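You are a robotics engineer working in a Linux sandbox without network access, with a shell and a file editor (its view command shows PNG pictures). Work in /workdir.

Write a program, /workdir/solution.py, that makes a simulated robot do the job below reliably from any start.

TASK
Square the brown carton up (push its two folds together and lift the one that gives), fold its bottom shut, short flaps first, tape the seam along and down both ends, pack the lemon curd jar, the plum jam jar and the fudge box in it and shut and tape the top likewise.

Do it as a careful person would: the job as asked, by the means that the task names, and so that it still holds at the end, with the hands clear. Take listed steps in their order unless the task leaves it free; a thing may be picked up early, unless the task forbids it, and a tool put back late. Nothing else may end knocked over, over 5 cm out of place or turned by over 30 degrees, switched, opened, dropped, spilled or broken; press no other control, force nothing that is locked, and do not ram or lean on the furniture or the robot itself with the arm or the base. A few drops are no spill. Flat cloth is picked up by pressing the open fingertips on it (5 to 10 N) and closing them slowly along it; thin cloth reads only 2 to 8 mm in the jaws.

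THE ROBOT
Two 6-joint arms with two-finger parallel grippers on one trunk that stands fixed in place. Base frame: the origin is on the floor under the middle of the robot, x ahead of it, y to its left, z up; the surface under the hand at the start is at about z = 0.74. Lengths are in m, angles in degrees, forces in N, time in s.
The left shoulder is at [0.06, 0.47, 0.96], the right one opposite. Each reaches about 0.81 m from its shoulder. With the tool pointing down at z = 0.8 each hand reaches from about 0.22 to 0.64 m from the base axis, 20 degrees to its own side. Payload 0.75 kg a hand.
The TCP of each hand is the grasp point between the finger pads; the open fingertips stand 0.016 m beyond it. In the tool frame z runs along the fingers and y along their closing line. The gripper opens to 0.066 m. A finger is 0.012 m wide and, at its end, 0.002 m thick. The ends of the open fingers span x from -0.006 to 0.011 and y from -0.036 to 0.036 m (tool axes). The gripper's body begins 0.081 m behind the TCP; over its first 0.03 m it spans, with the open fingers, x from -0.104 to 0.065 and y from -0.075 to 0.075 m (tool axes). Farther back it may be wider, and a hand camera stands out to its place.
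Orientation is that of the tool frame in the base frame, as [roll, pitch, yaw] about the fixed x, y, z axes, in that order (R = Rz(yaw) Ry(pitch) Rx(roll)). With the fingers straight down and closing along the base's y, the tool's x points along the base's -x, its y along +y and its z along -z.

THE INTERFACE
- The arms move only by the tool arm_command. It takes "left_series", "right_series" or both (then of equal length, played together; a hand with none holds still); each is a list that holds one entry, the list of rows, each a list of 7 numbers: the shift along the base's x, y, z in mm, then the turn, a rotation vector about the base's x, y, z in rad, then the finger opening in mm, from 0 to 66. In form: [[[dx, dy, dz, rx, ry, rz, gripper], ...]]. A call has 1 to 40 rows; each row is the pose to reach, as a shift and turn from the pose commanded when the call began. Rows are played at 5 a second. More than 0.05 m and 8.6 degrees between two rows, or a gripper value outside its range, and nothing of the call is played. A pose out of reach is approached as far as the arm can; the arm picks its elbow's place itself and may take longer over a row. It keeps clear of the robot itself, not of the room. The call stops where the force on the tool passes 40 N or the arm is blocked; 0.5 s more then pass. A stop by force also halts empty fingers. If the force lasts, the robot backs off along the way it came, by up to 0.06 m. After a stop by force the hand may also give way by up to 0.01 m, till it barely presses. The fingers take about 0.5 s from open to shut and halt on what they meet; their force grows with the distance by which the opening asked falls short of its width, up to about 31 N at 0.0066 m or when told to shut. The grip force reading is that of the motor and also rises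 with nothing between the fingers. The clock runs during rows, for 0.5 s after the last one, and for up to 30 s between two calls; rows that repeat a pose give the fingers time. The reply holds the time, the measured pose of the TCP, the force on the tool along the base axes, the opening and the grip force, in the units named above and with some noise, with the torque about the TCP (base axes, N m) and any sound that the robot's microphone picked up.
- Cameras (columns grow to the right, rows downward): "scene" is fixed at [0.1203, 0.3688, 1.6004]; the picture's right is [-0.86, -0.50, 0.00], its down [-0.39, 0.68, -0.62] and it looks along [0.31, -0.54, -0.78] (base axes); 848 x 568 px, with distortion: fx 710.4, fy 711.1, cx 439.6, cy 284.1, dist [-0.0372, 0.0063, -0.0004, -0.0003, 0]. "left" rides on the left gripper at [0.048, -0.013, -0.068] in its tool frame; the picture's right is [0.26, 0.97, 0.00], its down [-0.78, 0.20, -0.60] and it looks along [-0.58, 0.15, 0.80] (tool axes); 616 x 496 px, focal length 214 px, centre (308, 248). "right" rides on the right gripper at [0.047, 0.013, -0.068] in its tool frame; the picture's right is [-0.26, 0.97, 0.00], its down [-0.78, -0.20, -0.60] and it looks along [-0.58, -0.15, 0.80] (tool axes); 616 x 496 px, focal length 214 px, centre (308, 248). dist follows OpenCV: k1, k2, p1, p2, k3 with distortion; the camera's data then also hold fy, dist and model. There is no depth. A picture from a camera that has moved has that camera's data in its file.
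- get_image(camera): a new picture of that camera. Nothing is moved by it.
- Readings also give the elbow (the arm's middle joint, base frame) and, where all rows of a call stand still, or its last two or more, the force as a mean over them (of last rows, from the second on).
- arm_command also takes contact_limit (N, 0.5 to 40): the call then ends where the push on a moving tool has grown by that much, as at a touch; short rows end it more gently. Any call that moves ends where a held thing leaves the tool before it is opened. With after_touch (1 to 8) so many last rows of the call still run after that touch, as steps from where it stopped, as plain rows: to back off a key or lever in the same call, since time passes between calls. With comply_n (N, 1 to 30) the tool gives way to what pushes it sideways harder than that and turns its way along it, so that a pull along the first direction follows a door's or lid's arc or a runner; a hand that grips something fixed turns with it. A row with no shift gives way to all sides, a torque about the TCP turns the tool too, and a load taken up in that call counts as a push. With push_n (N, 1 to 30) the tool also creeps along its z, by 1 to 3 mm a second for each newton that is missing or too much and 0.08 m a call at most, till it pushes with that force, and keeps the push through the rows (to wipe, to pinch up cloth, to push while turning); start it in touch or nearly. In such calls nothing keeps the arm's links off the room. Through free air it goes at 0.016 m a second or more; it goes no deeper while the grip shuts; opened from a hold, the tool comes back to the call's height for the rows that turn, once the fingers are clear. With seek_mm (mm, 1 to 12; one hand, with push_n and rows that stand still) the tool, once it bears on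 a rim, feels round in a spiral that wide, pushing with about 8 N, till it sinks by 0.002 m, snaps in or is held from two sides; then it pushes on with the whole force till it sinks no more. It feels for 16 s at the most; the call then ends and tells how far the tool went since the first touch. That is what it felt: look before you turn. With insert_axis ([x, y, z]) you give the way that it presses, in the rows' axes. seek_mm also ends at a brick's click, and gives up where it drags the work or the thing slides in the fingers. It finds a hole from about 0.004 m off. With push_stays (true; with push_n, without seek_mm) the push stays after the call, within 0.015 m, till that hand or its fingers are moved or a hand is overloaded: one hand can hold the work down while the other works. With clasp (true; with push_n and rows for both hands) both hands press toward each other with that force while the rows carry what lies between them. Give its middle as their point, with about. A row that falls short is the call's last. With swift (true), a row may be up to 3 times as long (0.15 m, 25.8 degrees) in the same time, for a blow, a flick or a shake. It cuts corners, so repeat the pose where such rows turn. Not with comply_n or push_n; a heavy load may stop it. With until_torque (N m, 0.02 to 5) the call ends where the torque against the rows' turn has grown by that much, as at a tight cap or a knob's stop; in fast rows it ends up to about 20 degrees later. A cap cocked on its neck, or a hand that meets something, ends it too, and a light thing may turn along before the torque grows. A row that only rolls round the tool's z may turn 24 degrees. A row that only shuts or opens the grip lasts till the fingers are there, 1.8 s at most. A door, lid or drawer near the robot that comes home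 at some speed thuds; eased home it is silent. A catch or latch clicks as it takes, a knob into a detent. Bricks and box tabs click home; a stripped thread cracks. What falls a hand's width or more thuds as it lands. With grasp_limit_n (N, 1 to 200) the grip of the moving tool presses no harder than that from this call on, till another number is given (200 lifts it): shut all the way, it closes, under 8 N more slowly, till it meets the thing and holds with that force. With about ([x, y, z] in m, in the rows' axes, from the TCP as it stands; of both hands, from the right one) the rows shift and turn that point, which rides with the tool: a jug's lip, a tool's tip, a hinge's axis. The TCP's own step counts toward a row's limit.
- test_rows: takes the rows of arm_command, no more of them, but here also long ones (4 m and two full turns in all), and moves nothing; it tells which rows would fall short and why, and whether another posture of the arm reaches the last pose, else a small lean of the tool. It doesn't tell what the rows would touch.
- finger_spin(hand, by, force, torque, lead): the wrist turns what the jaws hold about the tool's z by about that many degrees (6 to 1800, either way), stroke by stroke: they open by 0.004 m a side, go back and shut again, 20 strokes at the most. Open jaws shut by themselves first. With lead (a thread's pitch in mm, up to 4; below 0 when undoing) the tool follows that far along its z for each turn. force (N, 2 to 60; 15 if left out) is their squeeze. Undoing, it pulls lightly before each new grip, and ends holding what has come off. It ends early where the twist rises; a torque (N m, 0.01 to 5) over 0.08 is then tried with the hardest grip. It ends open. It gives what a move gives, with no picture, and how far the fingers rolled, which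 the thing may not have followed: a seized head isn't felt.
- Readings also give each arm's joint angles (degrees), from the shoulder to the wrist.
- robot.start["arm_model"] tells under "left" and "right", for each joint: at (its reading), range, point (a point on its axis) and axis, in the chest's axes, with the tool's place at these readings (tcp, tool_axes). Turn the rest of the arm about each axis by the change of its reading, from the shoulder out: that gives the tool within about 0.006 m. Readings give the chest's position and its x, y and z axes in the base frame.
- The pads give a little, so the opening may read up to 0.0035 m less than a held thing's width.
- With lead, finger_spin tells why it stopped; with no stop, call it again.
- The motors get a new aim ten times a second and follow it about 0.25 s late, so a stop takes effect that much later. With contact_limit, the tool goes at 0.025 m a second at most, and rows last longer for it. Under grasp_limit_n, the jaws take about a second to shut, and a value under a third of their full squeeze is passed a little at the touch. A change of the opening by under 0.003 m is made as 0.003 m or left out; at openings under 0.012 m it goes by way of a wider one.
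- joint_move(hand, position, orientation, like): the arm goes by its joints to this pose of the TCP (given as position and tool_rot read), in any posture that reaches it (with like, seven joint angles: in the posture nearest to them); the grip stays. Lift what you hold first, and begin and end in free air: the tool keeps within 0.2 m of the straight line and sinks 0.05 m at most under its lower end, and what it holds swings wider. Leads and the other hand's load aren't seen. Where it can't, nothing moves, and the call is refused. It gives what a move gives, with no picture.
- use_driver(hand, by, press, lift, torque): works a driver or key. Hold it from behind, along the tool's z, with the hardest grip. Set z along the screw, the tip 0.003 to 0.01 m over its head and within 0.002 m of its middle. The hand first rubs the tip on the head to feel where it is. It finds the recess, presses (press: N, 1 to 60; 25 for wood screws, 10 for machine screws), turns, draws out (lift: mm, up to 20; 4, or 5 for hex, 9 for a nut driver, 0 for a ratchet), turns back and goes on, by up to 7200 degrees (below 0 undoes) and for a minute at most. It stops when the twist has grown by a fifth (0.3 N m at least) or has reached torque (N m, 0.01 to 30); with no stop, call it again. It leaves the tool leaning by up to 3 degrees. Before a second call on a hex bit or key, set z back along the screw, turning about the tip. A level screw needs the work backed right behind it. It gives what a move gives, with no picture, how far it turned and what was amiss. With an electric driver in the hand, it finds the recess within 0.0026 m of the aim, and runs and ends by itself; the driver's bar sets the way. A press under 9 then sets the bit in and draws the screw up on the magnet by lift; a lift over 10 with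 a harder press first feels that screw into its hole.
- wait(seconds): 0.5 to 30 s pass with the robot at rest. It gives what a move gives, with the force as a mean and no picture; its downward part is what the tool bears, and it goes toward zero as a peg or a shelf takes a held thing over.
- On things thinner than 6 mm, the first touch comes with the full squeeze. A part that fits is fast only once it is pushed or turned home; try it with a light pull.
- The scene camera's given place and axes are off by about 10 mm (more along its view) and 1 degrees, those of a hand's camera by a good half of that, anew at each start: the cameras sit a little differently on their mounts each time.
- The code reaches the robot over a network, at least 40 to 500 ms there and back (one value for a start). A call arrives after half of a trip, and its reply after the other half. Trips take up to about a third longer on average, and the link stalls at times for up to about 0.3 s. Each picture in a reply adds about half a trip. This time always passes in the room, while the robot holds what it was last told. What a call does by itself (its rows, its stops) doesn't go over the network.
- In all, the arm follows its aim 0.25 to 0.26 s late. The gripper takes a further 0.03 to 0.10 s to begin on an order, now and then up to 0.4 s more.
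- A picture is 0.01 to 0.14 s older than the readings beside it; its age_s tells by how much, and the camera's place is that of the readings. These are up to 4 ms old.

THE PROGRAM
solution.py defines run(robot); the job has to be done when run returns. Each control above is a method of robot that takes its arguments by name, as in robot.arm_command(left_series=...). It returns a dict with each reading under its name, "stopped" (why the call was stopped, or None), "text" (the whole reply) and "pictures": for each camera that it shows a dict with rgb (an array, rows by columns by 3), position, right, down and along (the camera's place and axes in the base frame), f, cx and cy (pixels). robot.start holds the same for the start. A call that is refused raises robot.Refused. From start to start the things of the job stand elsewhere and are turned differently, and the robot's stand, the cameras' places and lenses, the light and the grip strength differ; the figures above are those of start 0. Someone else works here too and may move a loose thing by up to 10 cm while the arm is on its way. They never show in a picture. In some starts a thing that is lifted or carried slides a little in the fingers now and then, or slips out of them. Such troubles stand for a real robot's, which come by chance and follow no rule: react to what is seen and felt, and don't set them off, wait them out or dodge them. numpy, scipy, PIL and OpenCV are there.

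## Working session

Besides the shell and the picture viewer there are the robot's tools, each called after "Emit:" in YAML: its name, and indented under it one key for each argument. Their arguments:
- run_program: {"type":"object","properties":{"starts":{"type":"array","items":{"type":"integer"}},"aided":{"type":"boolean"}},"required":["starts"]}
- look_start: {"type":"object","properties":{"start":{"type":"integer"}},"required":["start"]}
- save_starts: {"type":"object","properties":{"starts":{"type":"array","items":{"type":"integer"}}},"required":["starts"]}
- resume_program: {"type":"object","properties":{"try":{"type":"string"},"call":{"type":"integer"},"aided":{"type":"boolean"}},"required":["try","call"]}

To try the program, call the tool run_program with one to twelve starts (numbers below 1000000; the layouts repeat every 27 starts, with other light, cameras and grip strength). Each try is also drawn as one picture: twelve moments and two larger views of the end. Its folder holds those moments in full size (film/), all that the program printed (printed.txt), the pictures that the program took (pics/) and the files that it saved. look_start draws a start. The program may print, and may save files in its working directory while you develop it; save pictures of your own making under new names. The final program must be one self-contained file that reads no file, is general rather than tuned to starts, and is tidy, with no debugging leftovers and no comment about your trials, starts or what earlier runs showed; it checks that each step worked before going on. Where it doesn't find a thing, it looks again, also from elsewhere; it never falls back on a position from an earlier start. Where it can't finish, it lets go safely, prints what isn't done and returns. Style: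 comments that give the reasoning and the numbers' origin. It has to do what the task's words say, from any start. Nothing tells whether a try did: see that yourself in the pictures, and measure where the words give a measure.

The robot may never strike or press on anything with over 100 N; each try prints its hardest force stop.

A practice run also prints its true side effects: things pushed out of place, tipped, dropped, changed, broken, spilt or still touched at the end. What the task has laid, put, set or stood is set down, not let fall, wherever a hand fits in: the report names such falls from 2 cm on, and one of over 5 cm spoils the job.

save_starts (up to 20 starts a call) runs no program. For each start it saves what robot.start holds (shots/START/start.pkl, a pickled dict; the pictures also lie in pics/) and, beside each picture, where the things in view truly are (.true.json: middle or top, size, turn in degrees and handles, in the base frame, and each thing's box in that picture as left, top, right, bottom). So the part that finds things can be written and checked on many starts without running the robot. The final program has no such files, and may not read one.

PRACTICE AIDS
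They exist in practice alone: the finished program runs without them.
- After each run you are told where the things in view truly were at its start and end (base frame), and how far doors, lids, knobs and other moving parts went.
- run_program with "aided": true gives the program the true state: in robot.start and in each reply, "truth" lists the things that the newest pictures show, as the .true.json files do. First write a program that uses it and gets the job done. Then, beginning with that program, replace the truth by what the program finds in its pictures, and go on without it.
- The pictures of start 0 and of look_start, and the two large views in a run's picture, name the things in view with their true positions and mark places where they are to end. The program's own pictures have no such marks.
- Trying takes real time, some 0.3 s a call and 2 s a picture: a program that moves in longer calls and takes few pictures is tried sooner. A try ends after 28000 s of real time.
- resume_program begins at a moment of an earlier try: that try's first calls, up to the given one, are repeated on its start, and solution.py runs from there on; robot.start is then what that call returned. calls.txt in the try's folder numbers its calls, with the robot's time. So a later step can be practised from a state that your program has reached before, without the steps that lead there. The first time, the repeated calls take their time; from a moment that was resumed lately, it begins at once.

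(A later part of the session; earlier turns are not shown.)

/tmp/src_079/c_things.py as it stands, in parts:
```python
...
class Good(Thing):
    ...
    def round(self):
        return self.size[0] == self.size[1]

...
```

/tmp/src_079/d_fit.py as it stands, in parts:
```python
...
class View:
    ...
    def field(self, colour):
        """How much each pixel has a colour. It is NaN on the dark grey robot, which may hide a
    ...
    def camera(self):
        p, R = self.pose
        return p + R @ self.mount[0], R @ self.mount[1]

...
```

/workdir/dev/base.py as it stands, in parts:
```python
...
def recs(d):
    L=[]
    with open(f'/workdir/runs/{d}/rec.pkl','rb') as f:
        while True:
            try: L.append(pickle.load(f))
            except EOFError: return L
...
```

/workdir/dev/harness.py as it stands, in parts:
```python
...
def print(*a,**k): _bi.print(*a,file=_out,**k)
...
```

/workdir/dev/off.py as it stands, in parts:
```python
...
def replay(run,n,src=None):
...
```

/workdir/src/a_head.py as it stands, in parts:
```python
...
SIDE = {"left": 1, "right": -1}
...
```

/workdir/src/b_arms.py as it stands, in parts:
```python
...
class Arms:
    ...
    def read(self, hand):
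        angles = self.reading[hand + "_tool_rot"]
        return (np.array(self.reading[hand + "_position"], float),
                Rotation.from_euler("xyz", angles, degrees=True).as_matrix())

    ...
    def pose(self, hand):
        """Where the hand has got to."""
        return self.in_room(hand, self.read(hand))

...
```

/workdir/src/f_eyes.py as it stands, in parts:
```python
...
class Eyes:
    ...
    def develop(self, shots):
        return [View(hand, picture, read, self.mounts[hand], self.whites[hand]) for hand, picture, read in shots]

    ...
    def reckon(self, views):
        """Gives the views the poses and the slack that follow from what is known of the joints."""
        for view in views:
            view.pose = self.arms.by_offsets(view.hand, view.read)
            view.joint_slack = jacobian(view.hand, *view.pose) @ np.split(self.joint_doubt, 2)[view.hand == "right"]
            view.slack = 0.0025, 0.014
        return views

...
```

```bash
cd /workdir && sed -n 12,200p dev/harness.py; cat dev/base.py dev/calls.py dev/off.py; grep -n "look\|NO" runs/080_start25/out.txt | head -24 | cut -c1-150
```

```text
    if 'pictures' in r: r['pictures']={c:dict(p,rgb=cv2.imdecode(p['rgb'],1)) for c,p in r['pictures'].items()}
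    return r
def _load(d):
    L=[]
    with open(d+'/rec.pkl','rb') as f:
        while True:
            try: L.append(_pk.load(f))
            except EOFError: return L
def _same(a,b):
    if isinstance(a,dict): return a.keys()==b.keys() and all(_same(a[k],b[k]) for k in a)
    if isinstance(a,(str,bool)) or a is None: return a==b
    return np.shape(a)==np.shape(b) and np.allclose(a,b,atol=0.05)
class _Rec:
    def __init__(s,robot,resume):
        s.r=robot; s.Refused=robot.Refused; s.f=open('rec.pkl','wb'); s.n=0; s.old=[]; s.truths=[]
        s.start=robot.start
        if resume:
            s.old=_load('/workdir/runs/'+resume[0])[:resume[1]+1]; s.start=_unpack(s.old[0][2])
        _pk.dump(('start',{},_pack(s.start)),s.f)
    def __getattr__(s,name):
        def call(**kw):
            r=call0(**kw)
            if name!='get_image': s.truths=[]
            s.truths.append(r.get('truth',[])); return r
        def call0(**kw):
            s.n+=1
            if s.n<len(s.old):
                nm,k,r=s.old[s.n]
                if nm!=name: raise RuntimeError(f'replay differs at call {s.n}: {nm} / {name}')
                if not _same(k,kw): print(f'!! replay args differ at call {s.n}')
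                _pk.dump((nm,k,r),s.f); s.f.flush()
                if s.n==len(s.old)-1: print('======== live from here')
                return _unpack(r)
            try: r=getattr(s.r,name)(**kw)
            except s.Refused as e:
                s.n-=1; print('REFUSED',name,e); raise
            _pk.dump((name,kw,_pack(r)),s.f); s.f.flush()
            return r
        return call
_run=run
def run(robot):
    global REC
    REC=_Rec(robot,RESUME)
    try: _run(REC)
    except SystemExit: pass
    except Exception: print(_tb.format_exc()); _bi.print(_tb.format_exc().splitlines()[-1])
    print('END',JOB.taped,JOB.arms.reading['time'],JOB.arms.offsets)
def _methods(src):
    import ast
    src=src.split('# ---- practice stand-in')[0]
    return {(c.name,f.name):f for c in ast.parse(src).body if isinstance(c,ast.ClassDef) for f in c.body if isinstance(f,ast.FunctionDef) and not f.decorator_list}
def _chain():
    """while calls are replayed, methods that have changed since run as they were then"""
    import ast,glob
    new=_methods(''.join(open(f).read() for f in sorted(glob.glob('/workdir/src/[a-g]*.py')))); res=RESUME; lim=10**9; V=[]
    while res:
        src=open(f'/workdir/runs/{res[0]}/solution.py').read(); lim=min(lim,res[1]); V.insert(0,(lim,_methods(src)))
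        res=eval(re.findall(r'^RESUME=(.*)$',src,flags=re.M)[0])
    for key in {k for _,M in V for k in M if k not in new or ast.dump(M[k])!=ast.dump(new[k])}:
        fs=[]
        for lim,M in V:
            ns={}
            if key in M: exec(compile(ast.Module([M[key]],[]),'old','exec'),globals(),ns); fs.append((lim,ns[key[1]]))
        cls=globals()[key[0]]
        if key[1]=='__init__' or key==('Arms','play'): continue
        def make(fs,now):
            def call(*a,**k): return next((f for lim,f in fs if REC.n<lim),now or fs[-1][1])(*a,**k)
            return call
        setattr(cls,key[1],make(fs,getattr(cls,key[1],None)))
if RESUME: _chain()
import sys,glob,pickle,json
exec(''.join(open(f).read() for f in sorted(glob.glob('/workdir/src/[a-g]*.py'))))
np.set_printoptions(precision=3, suppress=True, linewidth=200)
def layout(K):
    D={}
    for c in ('scene','left','right'):
        for t in json.load(open(f'/workdir/shots/{K}/pics/000_{c}.true.json'))['things']: D[t['name']]=t
    return D
def recs(d):
    L=[]
    with open(f'/workdir/runs/{d}/rec.pkl','rb') as f:
        while True:
            try: L.append(pickle.load(f))
            except EOFError: return L
def looks(d):
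    L=[]
    with open(f'/workdir/runs/{d}/looks.pkl','rb') as f:
        while True:
            try: L.append(pickle.load(f))
            except (EOFError,pickle.UnpicklingError): return L
exec(open('/workdir/dev/base.py').read())
L=recs(sys.argv[1]); a,b=int(sys.argv[2]),int(sys.argv[3])
for i,(n,k,r) in enumerate(L):
    if a<=i<=b and n!='get_image':
        o=f"{i} t{r['time']} "
        for h in SIDE:
            if h+'_series' in k or n!='arm_command': o+=f"{h[0]} {np.round(np.array(r[h+'_position'])*1000)} w{1000*r[h+'_gripper_width']:.1f} f{r[h+'_finger_force']} F{np.round(r[h+'_wrist_force'])} q{np.round(r[h+'_joint angles']).astype(int)} "
        print(o,r.get('stopped') or '',*[l for l in r['text'].splitlines() if l.startswith('heard')])
"""replay(run, n): runs that try's own solution.py on its recording up to call n; returns its globals"""
import os,re
def replay(run,n,src=None):
    s=open(src or f'/workdir/runs/{run}/solution.py').read(); s=re.sub(r'^RESUME=.*$',f"RESUME=('{run}',{n})",s,flags=re.M)
    g={}; os.makedirs('/tmp/mock',exist_ok=True); os.chdir('/tmp/mock')
    exec(compile(s,'solution.py','exec'),g)
    class Stub:
        start=None
        class Refused(Exception): pass
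        def __getattr__(s,k):
            def f(**kw): raise SystemExit
            return f
    g['run'](Stub()); return g
1:[6] look carton flat lrlrlr s0.86 u13 [  0.466  -0.296 -41.62 ] d[-3 17] 1.4 ang [2 0 0 0 0] | lw=2 C[0.414, -0.262, 0.742] y-43 t0 
2:[6] look gun  lrlrlr s0.84 u60 [ 0.44  -0.6   30.564] d[ 3 31] 1 tilt 0 z 0.769
3:[6] look good fudge box lrlrlr s0.96 u19 [   0.391    0.075 -109.935] d[11 24] 0 tilt 0 z 0.757
4:[6] look good first jar lrlrlr s0.95 u11 [0.483 0.052 0.   ] d[18 24] 0 tilt 0 z 0.772
5:[6] look good second jar lrlrlr s0.94 u7 [ 0.659 -0.024  0.   ] d[30 21] 0 tilt 0 z 0.772
6:[9] look good fudge box r s0.87 u0 [   0.38     0.064 -111.023] d[ 0 13] -1 tilt 0 z 0.757
7:[11] look good fudge box r s0.92 u1 [   0.381    0.061 -111.219] d[ 1 10] -1 tilt 0 z 0.757
8:[24] look good fudge box r s0.92 u3 [  0.361  -0.906 135.301] d[ 4 -1] -2 tilt 0 z 0.757
9:[26] look good first jar r s0.81 u6 [0.464 0.042 0.   ] d[-1 14] 0 tilt 0 z 0.772
10:[28] look good first jar r s0.82 u0 [0.469 0.04  0.   ] d[ 4 12] 0 tilt 0 z 0.772
11:[43] look good first jar r s0.83 u0 [   0.469   -0.802 -105.   ] d[ 7 -3] 0 tilt 0 z 0.772
14:[57] look carton flat lrlrlr s0.91 u11 [  0.471  -0.304 -42.541] 
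15:[57] look gun  lrlrlr s0.98 u12 [ 0.436 -0.615 30.16 ] d[-1 16] 0 tilt 0 z 0.769
16:[57] look good fudge box lrlrlr s0.96 u3 [  0.36   -0.907 136.104] d[ 3 -2] -1 tilt 0 z 0.757
17:[57] look good first jar lrlrlr s0.94 u4 [   0.468   -0.803 -105.   ] d[ 6 -4] 0 tilt 0 z 0.772
18:[57] look good second jar lrlrlr s0.74 u8 [ 0.648 -0.036  0.   ] d[19  9] 0 tilt 0 z 0.772
19:[60] look good second jar r s0.83 u0 [ 0.633 -0.04   0.   ] d[4 5] 0 tilt 0 z 0.772
20:[62] NO good second jar r s0.43 u1 [ 0.604 -0.046  0.   ] d[-25  -1] 0 tilt 0 z 0.772
22:[73] look carton flat lrlrlr s0.98 u8 [  0.47   -0.305 -42.546] 
23:[73] look gun  lrlrlr s0.96 u8 [ 0.436 -0.618 29.922] d[-1 13] -0 tilt 0 z 0.769
24:[73] look good fudge box lrlrlr s0.96 u2 [  0.358  -0.906 135.991] d[ 1 -1] -1 tilt 0 z 0.757
25:[73] look good first jar lrlrlr s0.94 u4 [   0.467   -0.803 -105.   ] d[ 5 -4] 0 tilt 0 z 0.772
26:[73] look good second jar lrlrlr s0.79 u4 [ 0.641 -0.045  0.   ] d[12  0] 0 tilt 0 z 0.772
27:[76] look good second jar r s0.83 u0 [ 0.634 -0.041  0.   ] d[5 4] 0 tilt 0 z 0.772
```

```bash
cd /workdir && ls runs/080_start25/fit/ | head -20; cat dev/mont.py; python3 - <<'EOF'
import cv2,glob,numpy as np
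fs=sorted(glob.glob('/workdir/runs/080_start25/fit/*secondjar*'))
print(fs)
ims=[cv2.imread(f) for f in fs if '062' in f or '078' in f]
cv2.imwrite('/tmp/m.png',np.hstack(ims))
EOF
```

```text
057_good_secondjar.jpg
062_good_secondjar.jpg
078_good_secondjar.jpg
097_good_secondjar.jpg
108_good_secondjar.jpg
113_good_secondjar.jpg
127_good_fudgebox.jpg
132_good_secondjar.jpg
148_good_secondjar.jpg
import sys,cv2,numpy as np
def mont(files,out,cols=3,scale=1.0,crop=None,labels=None):
    ims=[]
    for i,f in enumerate(files):
        im=cv2.imread(f) if isinstance(f,str) else f
        if crop: im=im[crop[1]:crop[3],crop[0]:crop[2]]
        im=cv2.resize(im,None,fx=scale,fy=scale,interpolation=cv2.INTER_AREA if scale<1 else cv2.INTER_CUBIC)
        t=labels[i] if labels else (f[-24:] if isinstance(f,str) else str(i))
        cv2.putText(im,t,(4,16),0,0.5,(0,255,255),1)
        ims.append(im)
    h=max(i.shape[0] for i in ims);w=max(i.shape[1] for i in ims)
    rows=(len(ims)+cols-1)//cols
    o=np.zeros((rows*h,cols*w,3),np.uint8)
    for i,im in enumerate(ims):
        o[i//cols*h:i//cols*h+im.shape[0],i%cols*w:i%cols*w+im.shape[1]]=im
    cv2.imwrite(out,o)
if __name__=='__main__':
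    out=sys.argv[1];cols=int(sys.argv[2]);sc=float(sys.argv[3])
    mont(sys.argv[4:],out,cols,sc)
['/workdir/runs/080_start25/fit/057_good_secondjar.jpg', '/workdir/runs/080_start25/fit/062_good_secondjar.jpg', '/workdir/runs/080_start25/fit/078_good_secondjar.jpg', '/workdir/runs/080_start25/fit/097_good_secondjar.jpg', '/workdir/runs/080_start25/fit/108_good_secondjar.jpg', '/workdir/runs/080_start25/fit/113_good_secondjar.jpg', '/workdir/runs/080_start25/fit/132_good_secondjar.jpg', '/workdir/runs/080_start25/fit/148_good_secondjar.jpg']
```

View /tmp/m.png

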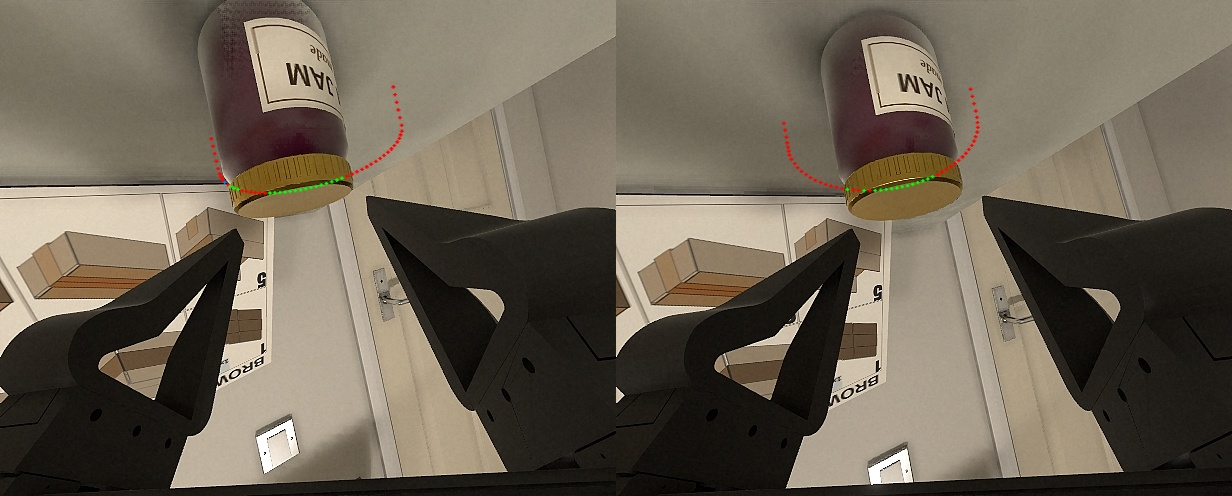

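```bash
cd /workdir && cat src/d_fit.py src/e_shapes.py
```

```text
# ---------------------------------------------------------------- fitting shapes to pictures

# How much a pixel looks like a thing, from 0 to 1, given r = log(red / green) and
# y = log(green / blue) less those of the table. The things' own (r, y) are noted beside them.
COLOURS = {
    "card": lambda r, y: np.where((r > 0.36) | (r < -0.1) | (y > 3 * np.abs(r) + 0.12) | (y < r - 0.15),
                                  np.nan, (r + y / 2 - 0.1) / 0.2),    # 0.19, 0.25; the rest may hide it
    "tape": lambda r, y: np.minimum((r + y / 4 - 0.28) / 0.22, y / 0.3),                    # 0.40, 0.85
    "gun": lambda r, y: (r + y / 4 - 0.22) / 0.2,                                           # tape, or red
    "red": lambda r, y: (r - y / 2 - 0.25) / 0.3,                                           # 1.05, 0.10
    "gold": lambda r, y: np.minimum((y - 2.3 * np.abs(r)) / 0.3, (y - 0.15) / 0.4),         # 0.22, 0.90
    "teal": lambda r, y: (-r - 0.04) / 0.14,                                                # -0.23, 0.02
}
NEAR = 0.01    # shapes are cut off this far in front of the lens


class View:
    """A hand camera's picture, with the pose that the hand was read to have.

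    `pose` is where the hand is reckoned to be. The columns of `joint_slack` are the likely ways,
    as shift and turn, in which the joints' offsets put it off that; `slack` is how far it may
    be off beyond those, in m and rad.
    """

    def __init__(self, hand, picture, read, mount, white):
        self.hand, self.read, self.mount = hand, read, mount
        self.pose, self.joint_slack, self.slack = read, 0, (0, 0)
        self.focal, self.middle = picture["f"], np.array([picture["cx"], picture["cy"]]) - 0.5
        self.rgb = picture["rgb"].astype(np.float32)
        log = np.log(cv2.GaussianBlur(self.rgb, (0, 0), 0.8) + 4) - np.log(white + 4).astype(np.float32)
        self.r, self.y, self.light = log[..., 0] - log[..., 1], log[..., 1] - log[..., 2], np.exp(log[..., 0])
        self.fields = {}

    def field(self, colour):
        """How much each pixel has a colour. It is NaN on the dark grey robot, which may hide a
        thing, and wherever it is too dark to tell."""
        if colour == "dark":
            return np.clip((0.62 - self.light) / 0.25, 0, 1)
        if colour not in self.fields:
            grey = np.hypot(self.r, self.y) < 0.25
            self.fields[colour] = np.where(self.light < np.where(grey, 0.36, 0.12), 0 if colour == "tape" else np.nan,
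                                           np.clip(COLOURS[colour](self.r, self.y), 0, 1)).astype(np.float32)
        return self.fields[colour]

    def ignore(self, part):
        """Blanks out what a convex part, given in tool axes, hides."""
        pixels = self.pixels((part - self.mount[0]) @ self.mount[1])
        cv2.fillConvexPoly(self.light, cv2.convexHull(pixels.astype(np.int32)), 0)

    def camera(self):
        p, R = self.pose
        return p + R @ self.mount[0], R @ self.mount[1]

    def local(self, points):
        eye, axes = self.camera()
        return (points - eye) @ axes

    def pixels(self, local):
        return self.middle + self.focal * local[:, :2] / np.maximum(local[:, 2:], NEAR)

    def shows(self, colour, points):
        """How much each point has a colour in the picture; NaN where that cannot be seen."""
        local = self.local(points)
        return np.where(local[:, 2] > NEAR, self.sample(self.field(colour), self.pixels(local)[None])[0], np.nan)

    @staticmethod
    def sample(image, pixels):
        return cv2.remap(image, pixels.astype(np.float32), None, cv2.INTER_LINEAR, borderValue=(np.nan,) * 3)

    def outline(self, parts, shown):
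        """Points on the outline of convex parts, where it belongs to the first `shown` of them:
        each as a mix of all their corners, and with its outward direction in the picture."""
        corners = self.local(np.vstack(parts))
        every, covered = np.eye(len(corners)), np.zeros(self.rgb.shape[:2], np.float32)
        mixes, normals, first = [every[:0]], [np.zeros((0, 2))], 0
        for number, part in enumerate(parts):
            mix, first = every[first:first + len(part)], first + len(part)
            depth = mix @ corners[:, 2]
            i, j = np.nonzero((depth > NEAR)[:, None] & (depth <= NEAR))
            cut = ((depth[i] - NEAR) / (depth[i] - depth[j]))[:, None]
            mix = np.vstack([mix[depth > NEAR], (1 - cut) * mix[i] + cut * mix[j]])
            if len(mix) < 3:
                continue
            pixels = self.pixels(mix @ corners)
            hull = cv2.convexHull(pixels.astype(np.float32), returnPoints=False)[:, 0]
            cv2.fillConvexPoly(covered, np.round(16 * pixels[hull]).astype(np.int32), 1, shift=4)
            for a, b in zip(hull, np.roll(hull, -1)) if number < shown else ():
                # A point every 3 mm or so, and closer on what is right before the lens.
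                step = np.clip(0.04 * (mix[[a, b]] @ corners[:, 2]).max(), 0.001, 0.003)
                count = int(np.linalg.norm((mix[b] - mix[a]) @ corners) / step) + 1
                mixes.append(mix[a] + ((np.arange(count) + 0.5) / count)[:, None] * (mix[b] - mix[a]))
                normals.append(np.tile(unit((pixels[b] - pixels[a])[::-1] * (1, -1)), (count, 1)))
        mixes, normals = np.vstack(mixes), np.vstack(normals)
        if not len(mixes):
            return mixes, normals
        pixels = self.pixels(mixes @ corners)
        outer = (self.sample(covered, pixels[:, None] + np.array([[2.0], [4.0]]) * normals[:, None]) < 0.5).all(axis=1)
        return mixes[outer], normals[outer]

    def edges(self, colour, pixels, normals, reach):
        """How far along its normal from each pixel the colour ends, if within reach; else NaN.
        Also tells where both sides of the pixel can be seen at all."""
        window = int(np.clip(reach / 4, 2, 6))
        steps = np.arange(-reach - window - 1, reach + window + 2)
        line = pixels[:, None] + steps[:, None] * normals[:, None]
        runs = sliding_window_view(self.sample(self.field(colour), line), window, axis=1).mean(axis=2)
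        drop = runs[:, :2 * reach + 1] - runs[:, -2 * reach - 1:]
        offsets = np.arange(-reach, reach + 1)
        best = (np.nan_to_num(drop) - 0.3 * np.abs(offsets) / reach).argmax(axis=1)
        rows = np.arange(len(best))
        # The colour scales are not linear, so the exact place is where the raw picture is steepest.
        steep = np.nan_to_num(np.diff(self.sample(self.rgb, line), axis=1) ** 2).sum(axis=2) + 1
        around = np.arange(-2, 2)
        weight = steep[rows[:, None], (best + window + 1)[:, None] + around]
        place = offsets[best] + weight @ (around + 0.5) / weight.sum(axis=1)
        return np.where(np.nan_to_num(drop[rows, best]) > 0.35, place, np.nan), np.isfinite(drop[:, reach])


class Fit:
    """A shape fitted to its outline in some views, together with the hands' errors.

    `shape(values)` gives layers, each as a colour, convex parts of that colour, and parts that
    may hide them. `spread` says how far each value may be from its guess. The outline is first
    sought within `reach` pixels.
    """

    def __init__(self, shape, guess, spread, views, reach):
        self.views = views = [copy.copy(view) for view in views]
        guess, spread, starts = np.array(guess, float), np.array(spread, float), [view.pose for view in views]
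        # The unknowns, in units of their spreads: the values, both arms' joint offsets, and
        # what is left of each view's error.
        count, size = len(guess), len(guess) + 12 + 6 * len(views)
        slacks = np.zeros((len(views), 6, size))
        for i, view in enumerate(views):
            slacks[i, :, count:count + 12] = view.joint_slack
            slacks[i, :, count + 12 + 6 * i:count + 18 + 6 * i] = np.diag(np.repeat(view.slack, 3))
        state = np.zeros(size)
        for reach in [max(3, int(reach * 0.7 ** max(0, i - 1))) for i in range(4 + int(2 * np.log(reach)))]:
            layers = shape(guess + spread * state[:count])
            changed = [shape(guess + spread * state[:count] + 0.01 * change) for change in np.diag(spread)]
            found, self.tally = [np.zeros((0, size + 2))], np.zeros((len(views), 2), int)
            for k, (colour, parts, hiding) in enumerate(layers):
                corners = np.vstack(parts + hiding)
                moves = np.array([np.vstack(other[k][1] + other[k][2]) - corners for other in changed]) / 0.01
                for view, slack, tally in zip(views, slacks, self.tally):
                    found.append(self.compare(view, slack, tally, colour, parts, hiding, moves, reach))
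            found = np.vstack(found)
            rows, misses, noises, step = found[:, :-2], found[:, -2], found[:, -1], np.zeros(size)
            for share in (2, 1, 0.5, 0.3, 0.2):    # points that do not follow the others lose their say
                weight = 1 / (noises ** 2 + reach ** 2 / 10) / (1 + ((misses - rows @ step) / (1 + share * reach)) ** 2) ** 2
                covariance = np.linalg.inv(rows.T * weight @ rows + np.eye(size))
                step = covariance @ (rows.T * weight @ misses - state)
            state += step
            for view, (p, R), off in zip(views, starts, slacks @ state):
                view.pose = p + off[:3], from_vector(off[3:]) @ R
        self.values, self.doubt = guess + spread * state[:count], spread * np.sqrt(np.diag(covariance)[:count])
        self.joints = state[count:count + 12], covariance[count:count + 12, count:count + 12]
        self.confirmed, plain = self.tally.sum(axis=0)
        # The score is the share of the outline that was confirmed, less something for how far the
        # unknowns had to go: each view accounts for about 4 of that surprise. The 10 keeps a few
        # chance points from making a match.
        self.surprise = state @ state
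        self.score = self.confirmed / (plain + 10) - (self.surprise / (20 + 25 * len(views))) ** 2

    @staticmethod
    def compare(view, slack, tally, colour, parts, hiding, moves, reach):
        """For each point of the outline that has an edge near it: how the unknowns move it along
        its normal, how far off the edge is, and the noise of that, all in pixels. Adds to the
        tally how many points were confirmed, and how many were in plain sight."""
        mixes, normals = view.outline(parts + hiding, len(parts))
        if not len(mixes):
            return np.zeros((0, slack.shape[1] + 2))
        points = mixes @ np.vstack(parts + hiding)
        local = view.local(points)
        miss, plain = view.edges(colour, view.pixels(local), normals, reach)
        found, scale = np.isfinite(miss), view.focal / local[:, 2]
        close = np.nan_to_num(np.abs(miss), nan=99) < 2 + 0.001 * scale
        tally += close.sum(), (close | plain).sum()
        slope = np.c_[normals, -(normals * local[:, :2]).sum(axis=1) / local[:, 2]] * scale[:, None] @ view.camera()[1].T
        rows = -np.c_[slope, np.cross(points - view.pose[0], slope)] @ slack
        rows[:, :len(moves)] = ((mixes @ moves) * slope).sum(axis=2).T
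        # Half a pixel and half a millimetre, but as if an outline held only 20 such findings,
        # since neighbouring points share their faults.
        noise = (0.5 + 0.0005 * scale) * np.sqrt(max(1, found.sum() / 20))
        return np.c_[rows, miss, noise][found]


def search(shape, guess, views, radius, turn):
    """Rough places for a shape whose first values are x, y and yaw, within a radius and a turn
    of the guess: those where the most of it falls on its colours. Yields the best first."""
    layers, middle = shape(guess), level(guess)
    step = max(0.008, np.ptp(np.vstack(layers[0][1]), axis=0).max() / 20)
    xy = np.mgrid[-radius:radius:step, -radius:radius:step, 0:1].reshape(3, -1).T
    yaws = np.arange(-(turn // 10), turn // 10 + 1) * 10
    scores = np.zeros((len(yaws), len(xy)))
    for colour, parts, _ in layers:
        inner = np.vstack([part.mean(axis=0) + f * (part[::len(part) // 8] - part.mean(axis=0))[:8]
                           for part in parts for f in (0.5, 0.9)])
        for view in views:
            for score, yaw in zip(scores, yaws):
                points = middle + xy[:, None] + (inner - middle) @ about(Z, yaw).T
                pixels = view.pixels(view.local(points.reshape(-1, 3))).reshape(len(xy), -1, 2)
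                score += np.nan_to_num(view.sample(view.field(colour), pixels)).mean(axis=1)
    while scores.max() > 0.1:
        k, i = np.unravel_index(scores.argmax(), scores.shape)
        yield np.r_[guess[:2] + xy[i, :2], guess[2] + yaws[k], guess[3:]]
        scores[np.ix_(np.abs(yaws - yaws[k]) < 25, np.linalg.norm(xy - xy[i], axis=1) < 0.04)] = 0
# ---------------------------------------------------------------- the things' shapes
# Each is a function of x, y, yaw and further values, as Fit and search take them.

CORNERS = np.array(list(itertools.product((-0.5, 0.5), repeat=3)))
RING = np.array([heading(yaw) for yaw in range(0, 360, 15)])


def block(middle, *edges):
    return middle + CORNERS @ np.array(edges)


def drum(x, y, radius, bottom, top):
    """An upright cylinder."""
    return np.vstack([(x, y, z) + radius * RING for z in (bottom, top)])


def placed(parts, centre, axes):
    return [centre + part @ axes.T for part in parts]


def finger_shape(_):
    """The last 0.028 m of the open fingers, in tool axes."""
    return [("dark", [np.array([(x, side * y, 0.016) for x in (-0.0024, 0.0075) for y in (0.033, 0.0347)]
                               + [(x, side * y, -0.012) for x in (-0.0122, 0.0128) for y in (0.0357, 0.048)])
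                      for side in (-1, 1)], [])]


def jar_shape(values, foot=TABLE):
    """The lid. The glass below it has no clear outline."""
    x, y, _ = values
    return [("gold", [drum(x, y, JAR[0] / 2, foot + 0.052, foot + JAR[2])], [drum(x, y, 0.028, foot, foot + 0.05)])]


def fudge_shape(values, foot=TABLE):
    x, y, yaw = values
    return [("teal", [block((x, y, foot + FUDGE[2] / 2), *(about(Z, yaw) * FUDGE).T)], [])]


def gun_layers(centre, axes):
    """The roll and the handle, whose edges are rounded by 3 mm; and the red hub on the roll."""
    handle = np.array([(x, GUN_GRIP[1] + a * y, b * z) for x in (-0.1535, -0.03)
                       for y, z in ((0.01, 0.013), (0.007, 0.016)) for a in (-1, 1) for b in (-1, 1)])
    run = np.vstack([drum(*ROLLER[:2], 0.015, -0.028, 0.028), drum(*ROLL, 0.046, -TAPE / 2, TAPE / 2)])
    roll, hub = drum(*ROLL, 0.0527, -TAPE / 2, TAPE / 2), drum(*ROLL, 0.0364, TAPE / 2 - 0.001, TAPE / 2)
    handle, run, roll, hub = placed([handle, run, roll, hub], centre, axes)
    return [("gun", [roll, handle], [run]), ("red", [hub], [])]


def roller_layers(centre, axes):
    """The tape where it comes from the roll and goes round the roller, which it meets at 212
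    degrees from the gun's x. It is cut into flat pieces; what lies beyond is left unsaid."""
    path = [ROLLER + ROLLER_RADIUS * heading(yaw) for yaw in range(212, 333, 30)]
    path = [path[0] + run * heading(122) for run in (0.11, 0.025)] + path
    hiding, *pieces = placed([block((a + b) / 2, b - a, TAPE * Z, 0.0001 * np.cross(unit(b - a), Z))
                              for a, b in zip(path, path[1:])], centre, axes)
    return [("tape", pieces, [hiding])]


def gun_shape(values):
    x, y, yaw = values
    return gun_layers(np.array([x, y, GUN_HEIGHT]), about(Z, yaw))


def carton_parts(angle, upper, lower):
    """Four walls and eight flaps, about the walls' middle. `angle` is that between a long and a
    short wall. The flaps' angles, inward, are given for the right, far, left and near side."""
    parts, slant = [], heading(angle)
    for side, (along, length, reach, half) in enumerate(
            [(X, LENGTH, -WIDTH * slant, WALL / 2), (slant, WIDTH, LENGTH * X, WALL / 2 - CARD),
             (-X, LENGTH, WIDTH * slant, WALL / 2), (-slant, WIDTH, -LENGTH * X, WALL / 2 - CARD)]):
        out = np.array([along[1], -along[0], 0])
        middle = (reach + CARD * out) / 2
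        parts.append(block(middle, length * along, CARD * out, 2 * half * Z))
        for up, fold in ((Z, upper[side]), (-Z, lower[side])):
            way, face = up * cosd(fold) - out * sind(fold), out * cosd(fold) + up * sind(fold)
            parts.append(block(middle + half * up + FLAP / 2 * way, (length - SLOTS[side % 2]) * along,
                               CARD * face, FLAP * way))
    return parts


OPEN, CREASED, SHUT, SPREAD = (0, 0, 0, 0), (0, 94, 0, 94), (90, 94, 90, 94), (-55, 0, -55, 0)
# For each state of the carton: how it is turned from standing, its walls' angle, and its upper
# and lower flaps' angles.
STATES = {"flat": (about(X, 90), 2, OPEN, OPEN), "lying": (about(X, 90), 88, OPEN, OPEN),
          "bottom up": (np.eye(3), 90, OPEN, OPEN), "creased": (np.eye(3), 90, CREASED, OPEN),
          "bottom ajar": (np.eye(3), 90, (50, 94, 50, 94), OPEN),
          "bottom shut": (np.eye(3), 90, SHUT, OPEN), "on end": (about(Y, -90), 90, SHUT, OPEN),
          "upright": (np.eye(3), 90, OPEN, SHUT), "spread": (np.eye(3), 90, SPREAD, SHUT),
          "half shut": (np.eye(3), 90, (-55, 94, -55, 85), SHUT), "shut": (np.eye(3), 90, SHUT, SHUT)}


def carton_shape(state):
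    """Its further values are the walls' angle and the upper flaps' angles."""
    def shape(values):
        x, y, yaw, angle, *upper = values
        turn = about(Z, yaw) @ STATES[state][0] @ about(Z, 90 - angle if state == "on end" else 0)
        parts = placed(carton_parts(angle, upper, STATES[state][3]), 0, turn)
        return [("card", placed(parts, np.array([x, y, TABLE - min(part[:, 2].min() for part in parts)]), np.eye(3)), [])]
    return shape
```

```bash
cd /workdir && cat > /tmp/a1.py <<'EOF'
import sys; sys.path.insert(0,'/workdir/dev')
from off import replay
import numpy as np,cv2
g=replay('080_start25',61); E=g['JOB'].eyes; A=g['JOB'].arms
L=g['_load']('/workdir/runs/080_start25'); r=g['_unpack'](L[62][2])
v=E.reckon(E.develop([('right',r['pictures']['right'],A.read('right'))]))[0]
val=E.goods['second jar'].values; print(val,v.pose[0],A.error['right'][0],g['inverse']('right',*v.pose),v.camera()[0])
sh=g['jar_shape']
for reach in (14,30,60):
    f=g['Fit'](sh,val,[0.03,0.03,20],[v],reach); print(reach,f.values,f.score,f.surprise,f.tally)
F=np.nan_to_num(v.field('gold'),nan=0.4)
cv2.imwrite('/tmp/m.png',np.hstack([g['_draw'](v,sh(val)),np.dstack([F*255]*3).astype(np.uint8)]))
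EOF
python3 /tmp/a1.py
```

```text
(np.float64(0.6334163921491943), np.float64(-0.04030074745345236), np.float64(0.0)) [ 0.634 -0.043  0.827] [ 0.  0. -0.] [ 38.581  56.837   0.     59.521 -39.096  11.239  43.868] [ 0.544 -0.075  0.828]
14 [ 0.601 -0.047  0.   ] 0.3598203212325496 1.3006607384503148 [[22 51]]
30 [ 0.604 -0.046  0.   ] 0.4349598621318015 1.030105767763408 [[27 52]]
60 [ 0.602 -0.047  0.   ] 0.35408585120453556 1.2347219960742977 [[22 52]]
```

View /tmp/m.png

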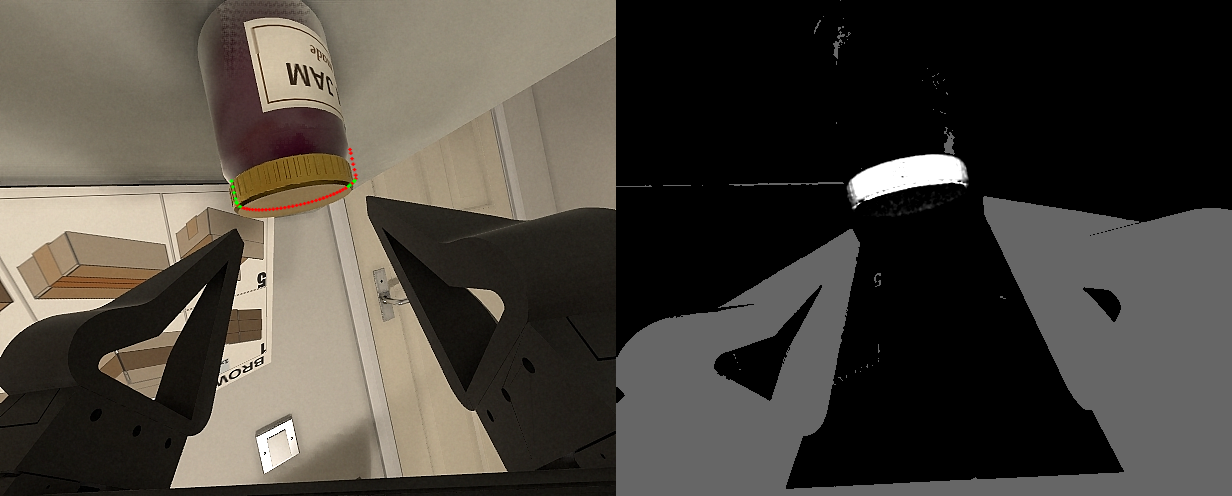

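```bash
cd /workdir && cat > dev/pk.py <<'EOF'
# pk.py RUN a b : right hand and goods' truth
exec(open('/workdir/dev/base.py').read())
L=recs(sys.argv[1]); a,b=int(sys.argv[2]),int(sys.argv[3]); last={}
for i,(n,k,r) in enumerate(L):
    if a<=i<=b:
        o=f"{i} "
        for h in SIDE:
            if h+'_series' in k: o+=f"{h[0]} dz{k[h+'_series'][0][-1][2]:.0f} {np.round(np.array(r[h+'_position'])*1000).astype(int)} w{1000*r[h+'_gripper_width']:.0f} F{np.round(r[h+'_wrist_force']).astype(int)} "
        for t in r.get('truth',[]):
            if t['name'] in('fudge box','lemon curd jar','plum jam jar','brown carton'):
                s=f"{t['name'][:3]}{np.round(np.array(t['centre'])*1000).astype(int)}t{t['tilt']} "
                if last.get(t['name'])!=s: o+=s
                last[t['name']]=s
        print(o,(r.get('stopped') or '')[:40],*[l for l in r['text'].splitlines() if l.startswith('heard')])
EOF
python3 dev/pk.py 080_start4 268 303; grep "^\[2[6-9][0-9]\] look\|^\[30[0-9]\] look" runs/080_start4/out.txt | cut -c1-120
```

```text
268 r dz148 [ 554 -560 1006] w48 F[-11   2  -4] bro[ 359 -156  790]t90 lem[ 462 -669  772]t0 plu[ 354 -773  772]t0 fud[ 551 -561  999]t1  
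269 r dz-0 [ 384  -85 1007] w48 F[ -8 -10  -5] fud[ 381  -84 1001]t1  
270  
271 r dz-119 [341 -72 893] w48 F[1 1 2] fud[335 -69 887]t26  
272 r dz-4 [341 -71 888] w48 F[1 1 2] fud[335 -69 882]t26  
273 r dz-90 [340 -72 798] w48 F[1 2 1] fud[335 -70 792]t26  
274 r dz-16 [340 -72 782] w48 F[2 1 1] fud[335 -70 776]t26  
275 r dz-6 [340 -72 779] w48 F[-2 -3  8] fud[335 -70 773]t26  
276 r dz7 [340 -72 779] w48 F[2 1 3] fud[335 -69 773]t26  
277 r dz0 [340 -72 779] w58 F[-5 -3  1] fud[331 -68 770]t13  
278 r dz0 [340 -72 780] w58 F[-4 -2  0]  
279 r dz228 [386 -85 994] w66 F[5 6 0] bro[ 360 -156  790]t90 fud[328 -68 765]t0  
280  
281 r dz-113 [ 356 -769  889] w66 F[ 6 -7 -1]  
282  
283 r dz-66 [ 357 -770  834] w66 F[ 1 -1  2]  
284  
285 r dz-10 [ 356 -771  820] w66 F[-2  2  3]  
286 r dz3 [ 357 -773  822] w66 F[-5  5  1]  
287 r dz-35 [ 359 -775  791] w66 F[0 0 2]  
288 r dz-3 [ 358 -774  788] w66 F[ 2 -1  4]  
289 r dz0 [ 359 -774  788] w52 F[0 0 6] plu[ 353 -774  772]t0  
290 r dz100 [ 354 -771  871] w52 F[ 1 -1 -7] plu[ 349 -770  855]t2  
291 r dz119 [ 553 -558 1000] w52 F[-11   3  -6] plu[ 547 -559  983]t1  
292 r dz-0 [381 -84 998] w52 F[-7 -9 -4] plu[376 -87 983]t1  
293 plu[377 -87 983]t1  
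294 r dz-93 [392 -54 910] w52 F[0 1 0] plu[387 -55 895]t1  
295 r dz-1 [392 -54 906] w52 F[-5 -6 -2] plu[387 -56 891]t1  
296 r dz3 [390 -53 907] w52 F[-4 -6 -2] plu[385 -54 891]t1  
297 r dz-90 [390 -51 828] w52 F[ 0 -1 10] plu[385 -52 812]t1 fud[328 -68 764]t0  
298 r dz-16 [393 -47 824] w52 F[ 1  0 18] plu[388 -48 810]t5 fud[329 -68 764]t1  
299 r dz-6 [394 -46 822] w53 F[ 1  0 21] plu[389 -48 808]t6  
300 r dz24 [392 -51 822] w53 F[0 1 3] plu[386 -53 809]t6 fud[329 -68 763]t0  
301 r dz0 [393 -53 821] w62 F[2 2 0] plu[390 -55 807]t15 fud[329 -68 764]t0  
302 r dz184 [388 -84 995] w66 F[ 9 11  2] plu[407 -58 772]t85  
303  
[261] look good fudge box r s0.92 u0 [   0.364   -0.659 -133.856] d[8 6] 0 tilt 0 z 0.757
[263] look good fudge box r s0.92 u0 [   0.363   -0.66  -133.992] d[7 5] 0 tilt 0 z 0.757
[270] look carton spread r s0.91 u1 [  0.383  -0.08  -18.733] d[0 3] 0.6 ang [ 91 -51  -1 -56   0] | C[0.359, -0.156, 0.
[280] look good fudge box r s0.68 u0 [ 0.328 -0.063 68.138] d[0 5] -2 tilt 0 z 0.765
[282] look good first jar r s0.83 u3 [  0.364  -0.774 -75.   ] d[10 -1] 0 tilt 0 z 0.772
[284] look good first jar r s0.83 u1 [  0.365  -0.776 -75.   ] d[11 -3] 0 tilt 0 z 0.772
[293] look carton spread r s0.90 u2 [  0.385  -0.08  -18.799] d[1 3] 0.7 ang [ 92 -50  -1 -55   0] | C[0.36, -0.156, 0.7
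```

```bash
cd /workdir && python3 dev/pk.py 080_start0 290 343; grep "^\[2[89][0-9]\] look\|^\[3[0-4][0-9]\] look" runs/080_start0/out.txt | cut -c1-120
```

```text
290 r dz-3 [339 -68 881] w48 F[-3 -3  1] bro[ 356 -153  790]t90 lem[ 359 -805  772]t0 plu[ 468 -694  772]t0 fud[333 -67 875]t28  
291 r dz2 [340 -68 880] w48 F[-8 -8 -1] fud[334 -66 875]t28  
292 r dz-90 [340 -68 795] w48 F[0 0 2] fud[334 -65 789]t27  
293 r dz-16 [341 -68 780] w48 F[ 0 -1  4] fud[335 -65 774]t27  
294 r dz-6 [340 -67 779] w47 F[-3 -6 11] fud[334 -64 773]t27  
295 r dz9 [340 -67 778] w47 F[3 2 4]  
296 r dz0 [339 -67 777] w58 F[5 6 1] bro[ 357 -153  790]t90 fud[331 -63 766]t4  
297 r dz0 [339 -67 777] w58 F[4 4 0] fud[331 -63 765]t0  
298 r dz226 [384 -82 989] w66 F[ 0  1 -4] fud[330 -63 765]t0  
299  
300 r dz-113 [ 467 -697  884] w66 F[ 9 -6 -2]  
301  
302 r dz-66 [ 469 -695  830] w66 F[1 0 3]  
303  
304 r dz-8 [ 469 -694  819] w66 F[-4  2  1]  
305 r dz3 [ 474 -697  821] w66 F[-8  4  1]  
306 r dz-35 [ 477 -698  790] w66 F[ 1 -1  3]  
307 r dz-3 [ 473 -696  785] w66 F[ 3 -2  2]  
308 r dz0 [ 473 -695  784] w52 F[-1  0  6] plu[ 468 -695  772]t0  
309 r dz100 [ 469 -694  866] w52 F[ 1  0 -7] plu[ 464 -692  854]t2  
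310 r dz118 [ 556 -556  997] w52 F[-12   2  -7] plu[ 550 -557  984]t1  
311 r dz0 [381 -81 994] w51 F[-6 -8 -6] plu[377 -87 984]t2  
312 plu[378 -88 984]t2  
313 r dz-97 [390 -50 906] w51 F[1 2 1] plu[386 -54 895]t2  
314 r dz-2 [389 -50 898] w51 F[-8 -8 -3] plu[385 -54 888]t2  
315 r dz5 [390 -48 901] w51 F[ -8 -11  -4] plu[386 -52 891]t2  
316 r dz-90 [391 -46 822] w51 F[1 1 9] plu[387 -50 812]t2 fud[330 -63 764]t1  
317 r dz-16 [400 -53 805] w51 F[ 3  0 -2] bro[ 340 -152  790]t90 plu[396 -56 794]t2 fud[337 -72 774]t58  
318 r dz-6 [392 -48 797] w51 F[ 0 -1  3] bro[ 329 -147  790]t90 plu[388 -51 787]t2 fud[332 -69 773]t74  
319 r dz-6 [393 -47 793] w51 F[0 1 6] bro[ 328 -146  790]t90 plu[389 -51 783]t2 fud[334 -68 771]t80  
320 r dz-6 [394 -47 792] w51 F[ 0 -2 11] bro[ 328 -145  790]t90 plu[390 -50 782]t2 fud[335 -68 771]t82  
321 r dz10 [394 -47 792] w51 F[3 3 4] bro[ 328 -146  790]t90 plu[390 -51 781]t2 fud[335 -68 770]t82  
322 r dz0 [393 -47 794] w61 F[6 6 7] plu[386 -50 779]t6 fud[332 -68 772]t76  
323 r dz212 [385 -78 992] w66 F[ 9 10  2] plu[385 -50 779]t9 fud[329 -67 773]t70  
324  
325 r dz-119 [ 356 -805  880] w66 F[ 6 -8 -1]  
326  
327 r dz-60 [ 361 -805  830] w66 F[ 1 -1  2]  
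328  
329 r dz-9 [ 360 -803  817] w66 F[-5  4  2]  
330 r dz4 [ 365 -808  820] w66 F[-6  6  1]  
331 r dz-35 [ 367 -810  789] w66 F[ 1 -2  3]  
332 r dz-3 [ 363 -806  784] w66 F[ 2 -3  1]  
333 r dz0 [ 363 -806  783] w51 F[-1  2  4] lem[ 358 -806  772]t0  
334 r dz100 [ 360 -805  866] w51 F[ 0 -1 -7] lem[ 356 -803  855]t2  
335 r dz118 [ 558 -553  996] w51 F[-12   3  -6] lem[ 553 -555  984]t1  
336 r dz0 [382 -79 994] w51 F[-7 -8 -6] lem[378 -84 985]t2  
337 lem[379 -85 985]t2  
338 r dz-96 [ 338 -105  907] w51 F[2 0 1] lem[ 334 -108  897]t2  
339 r dz-4 [ 338 -105  902] w51 F[0 1 1] lem[ 334 -108  893]t2  
340 r dz-90 [ 339 -102  830] w51 F[-2 -4 24] lem[ 336 -104  820]t1 plu[391 -52 779]t0 fud[338 -70 766]t91  
341 r dz-16 [ 340 -100  824] w51 F[ -6 -10  34] lem[ 336 -103  814]t1 plu[391 -51 779]t0 fud[338 -69 763]t91  
342 r dz-6 [340 -99 822] w51 F[-2 -1  5] lem[ 337 -101  813]t1 fud[339 -69 762]t91  stopped in row 1 (right hand): the force
343 r dz0 [340 -99 822] w66 F[1 0 1] lem[ 336 -101  815]t0 fud[339 -68 763]t90  
[281] look good fudge box r s0.92 u0 [   0.365   -0.693 -133.523] d[2 5] -1 tilt 0 z 0.757
[288] look carton spread r s0.94 u1 [  0.384  -0.082 -21.091] d[ 2 -1] 0.9 ang [ 91 -54   0 -57  -1] | C[0.356, -0.153, 
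[299] look good fudge box r s0.79 u0 [ 0.329 -0.062 69.763] d[-1  1] -0 tilt 0 z 0.765
[301] look good first jar r s0.83 u3 [   0.474   -0.696 -105.   ] d[ 6 -2] 0 tilt 0 z 0.772
[303] look good first jar r s0.83 u0 [   0.475   -0.697 -105.   ] d[ 7 -3] 0 tilt 0 z 0.772
[312] look carton spread r s0.94 u2 [  0.384  -0.081 -21.046] d[2 0] 0.6 ang [ 92 -52  -1 -54  -1] | C[0.357, -0.153, 0.
[324] look good first jar r s0.82 u2 [ 0.386 -0.043 68.954] d[1 7] 0 tilt 9 z 0.779
[326] look good second jar r s0.84 u1 [   0.365   -0.808 -105.   ] d[ 6 -3] 0 tilt 0 z 0.772
[328] look good second jar r s0.83 u0 [   0.365   -0.81  -105.   ] d[ 6 -5] 0 tilt 0 z 0.772
[337] look carton spread r s0.91 u4 [  0.356  -0.074 -19.303] d[ 5 -1] 0.4 ang [ 92 -53  -2 -55  -2] | C[0.328, -0.146, 
```

```bash
cd /workdir && ls runs/080_start11/fit runs/080_start4/fit | tr '\n' ' '; python3 dev/mont.py /tmp/m.png 2 1 runs/080_start11/fit/300_good_fudgebox.jpg runs/080_start4/fit/280_good_fudgebox.jpg; grep "STRIP\|Trouble\|END\|heard" runs/080_start11/out.txt | cut -c1-150
```

```text
runs/080_start11/fit: 195_roller_.jpg 300_good_fudgebox.jpg  runs/080_start4/fit: 178_roller_.jpg 280_good_fudgebox.jpg 303_good_firstjar.jpg 369_carton_spread.jpg 372_carton_halfshut.jpg 389_carton_halfshut.jpg 403_carton_halfshut.jpg 420_carton_halfshut.jpg 434_carton_halfshut.jpg [249] STRIP near ..9##### ############99988877 88777611 far
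Trouble: the fudge box is not to be seen
Trouble: the left hand cannot reach [0.47 0.1  1.11]
[463] STRIP near ######## ###########999988777 78899### far
END {'bottom': True, 'top': True} 714.9 {'left': array([ 0.446,  0.218,  0.   , -0.804,  0.497,  0.747, -0.079]), 'right': array([ 0.441,  0.011,  0. 
```

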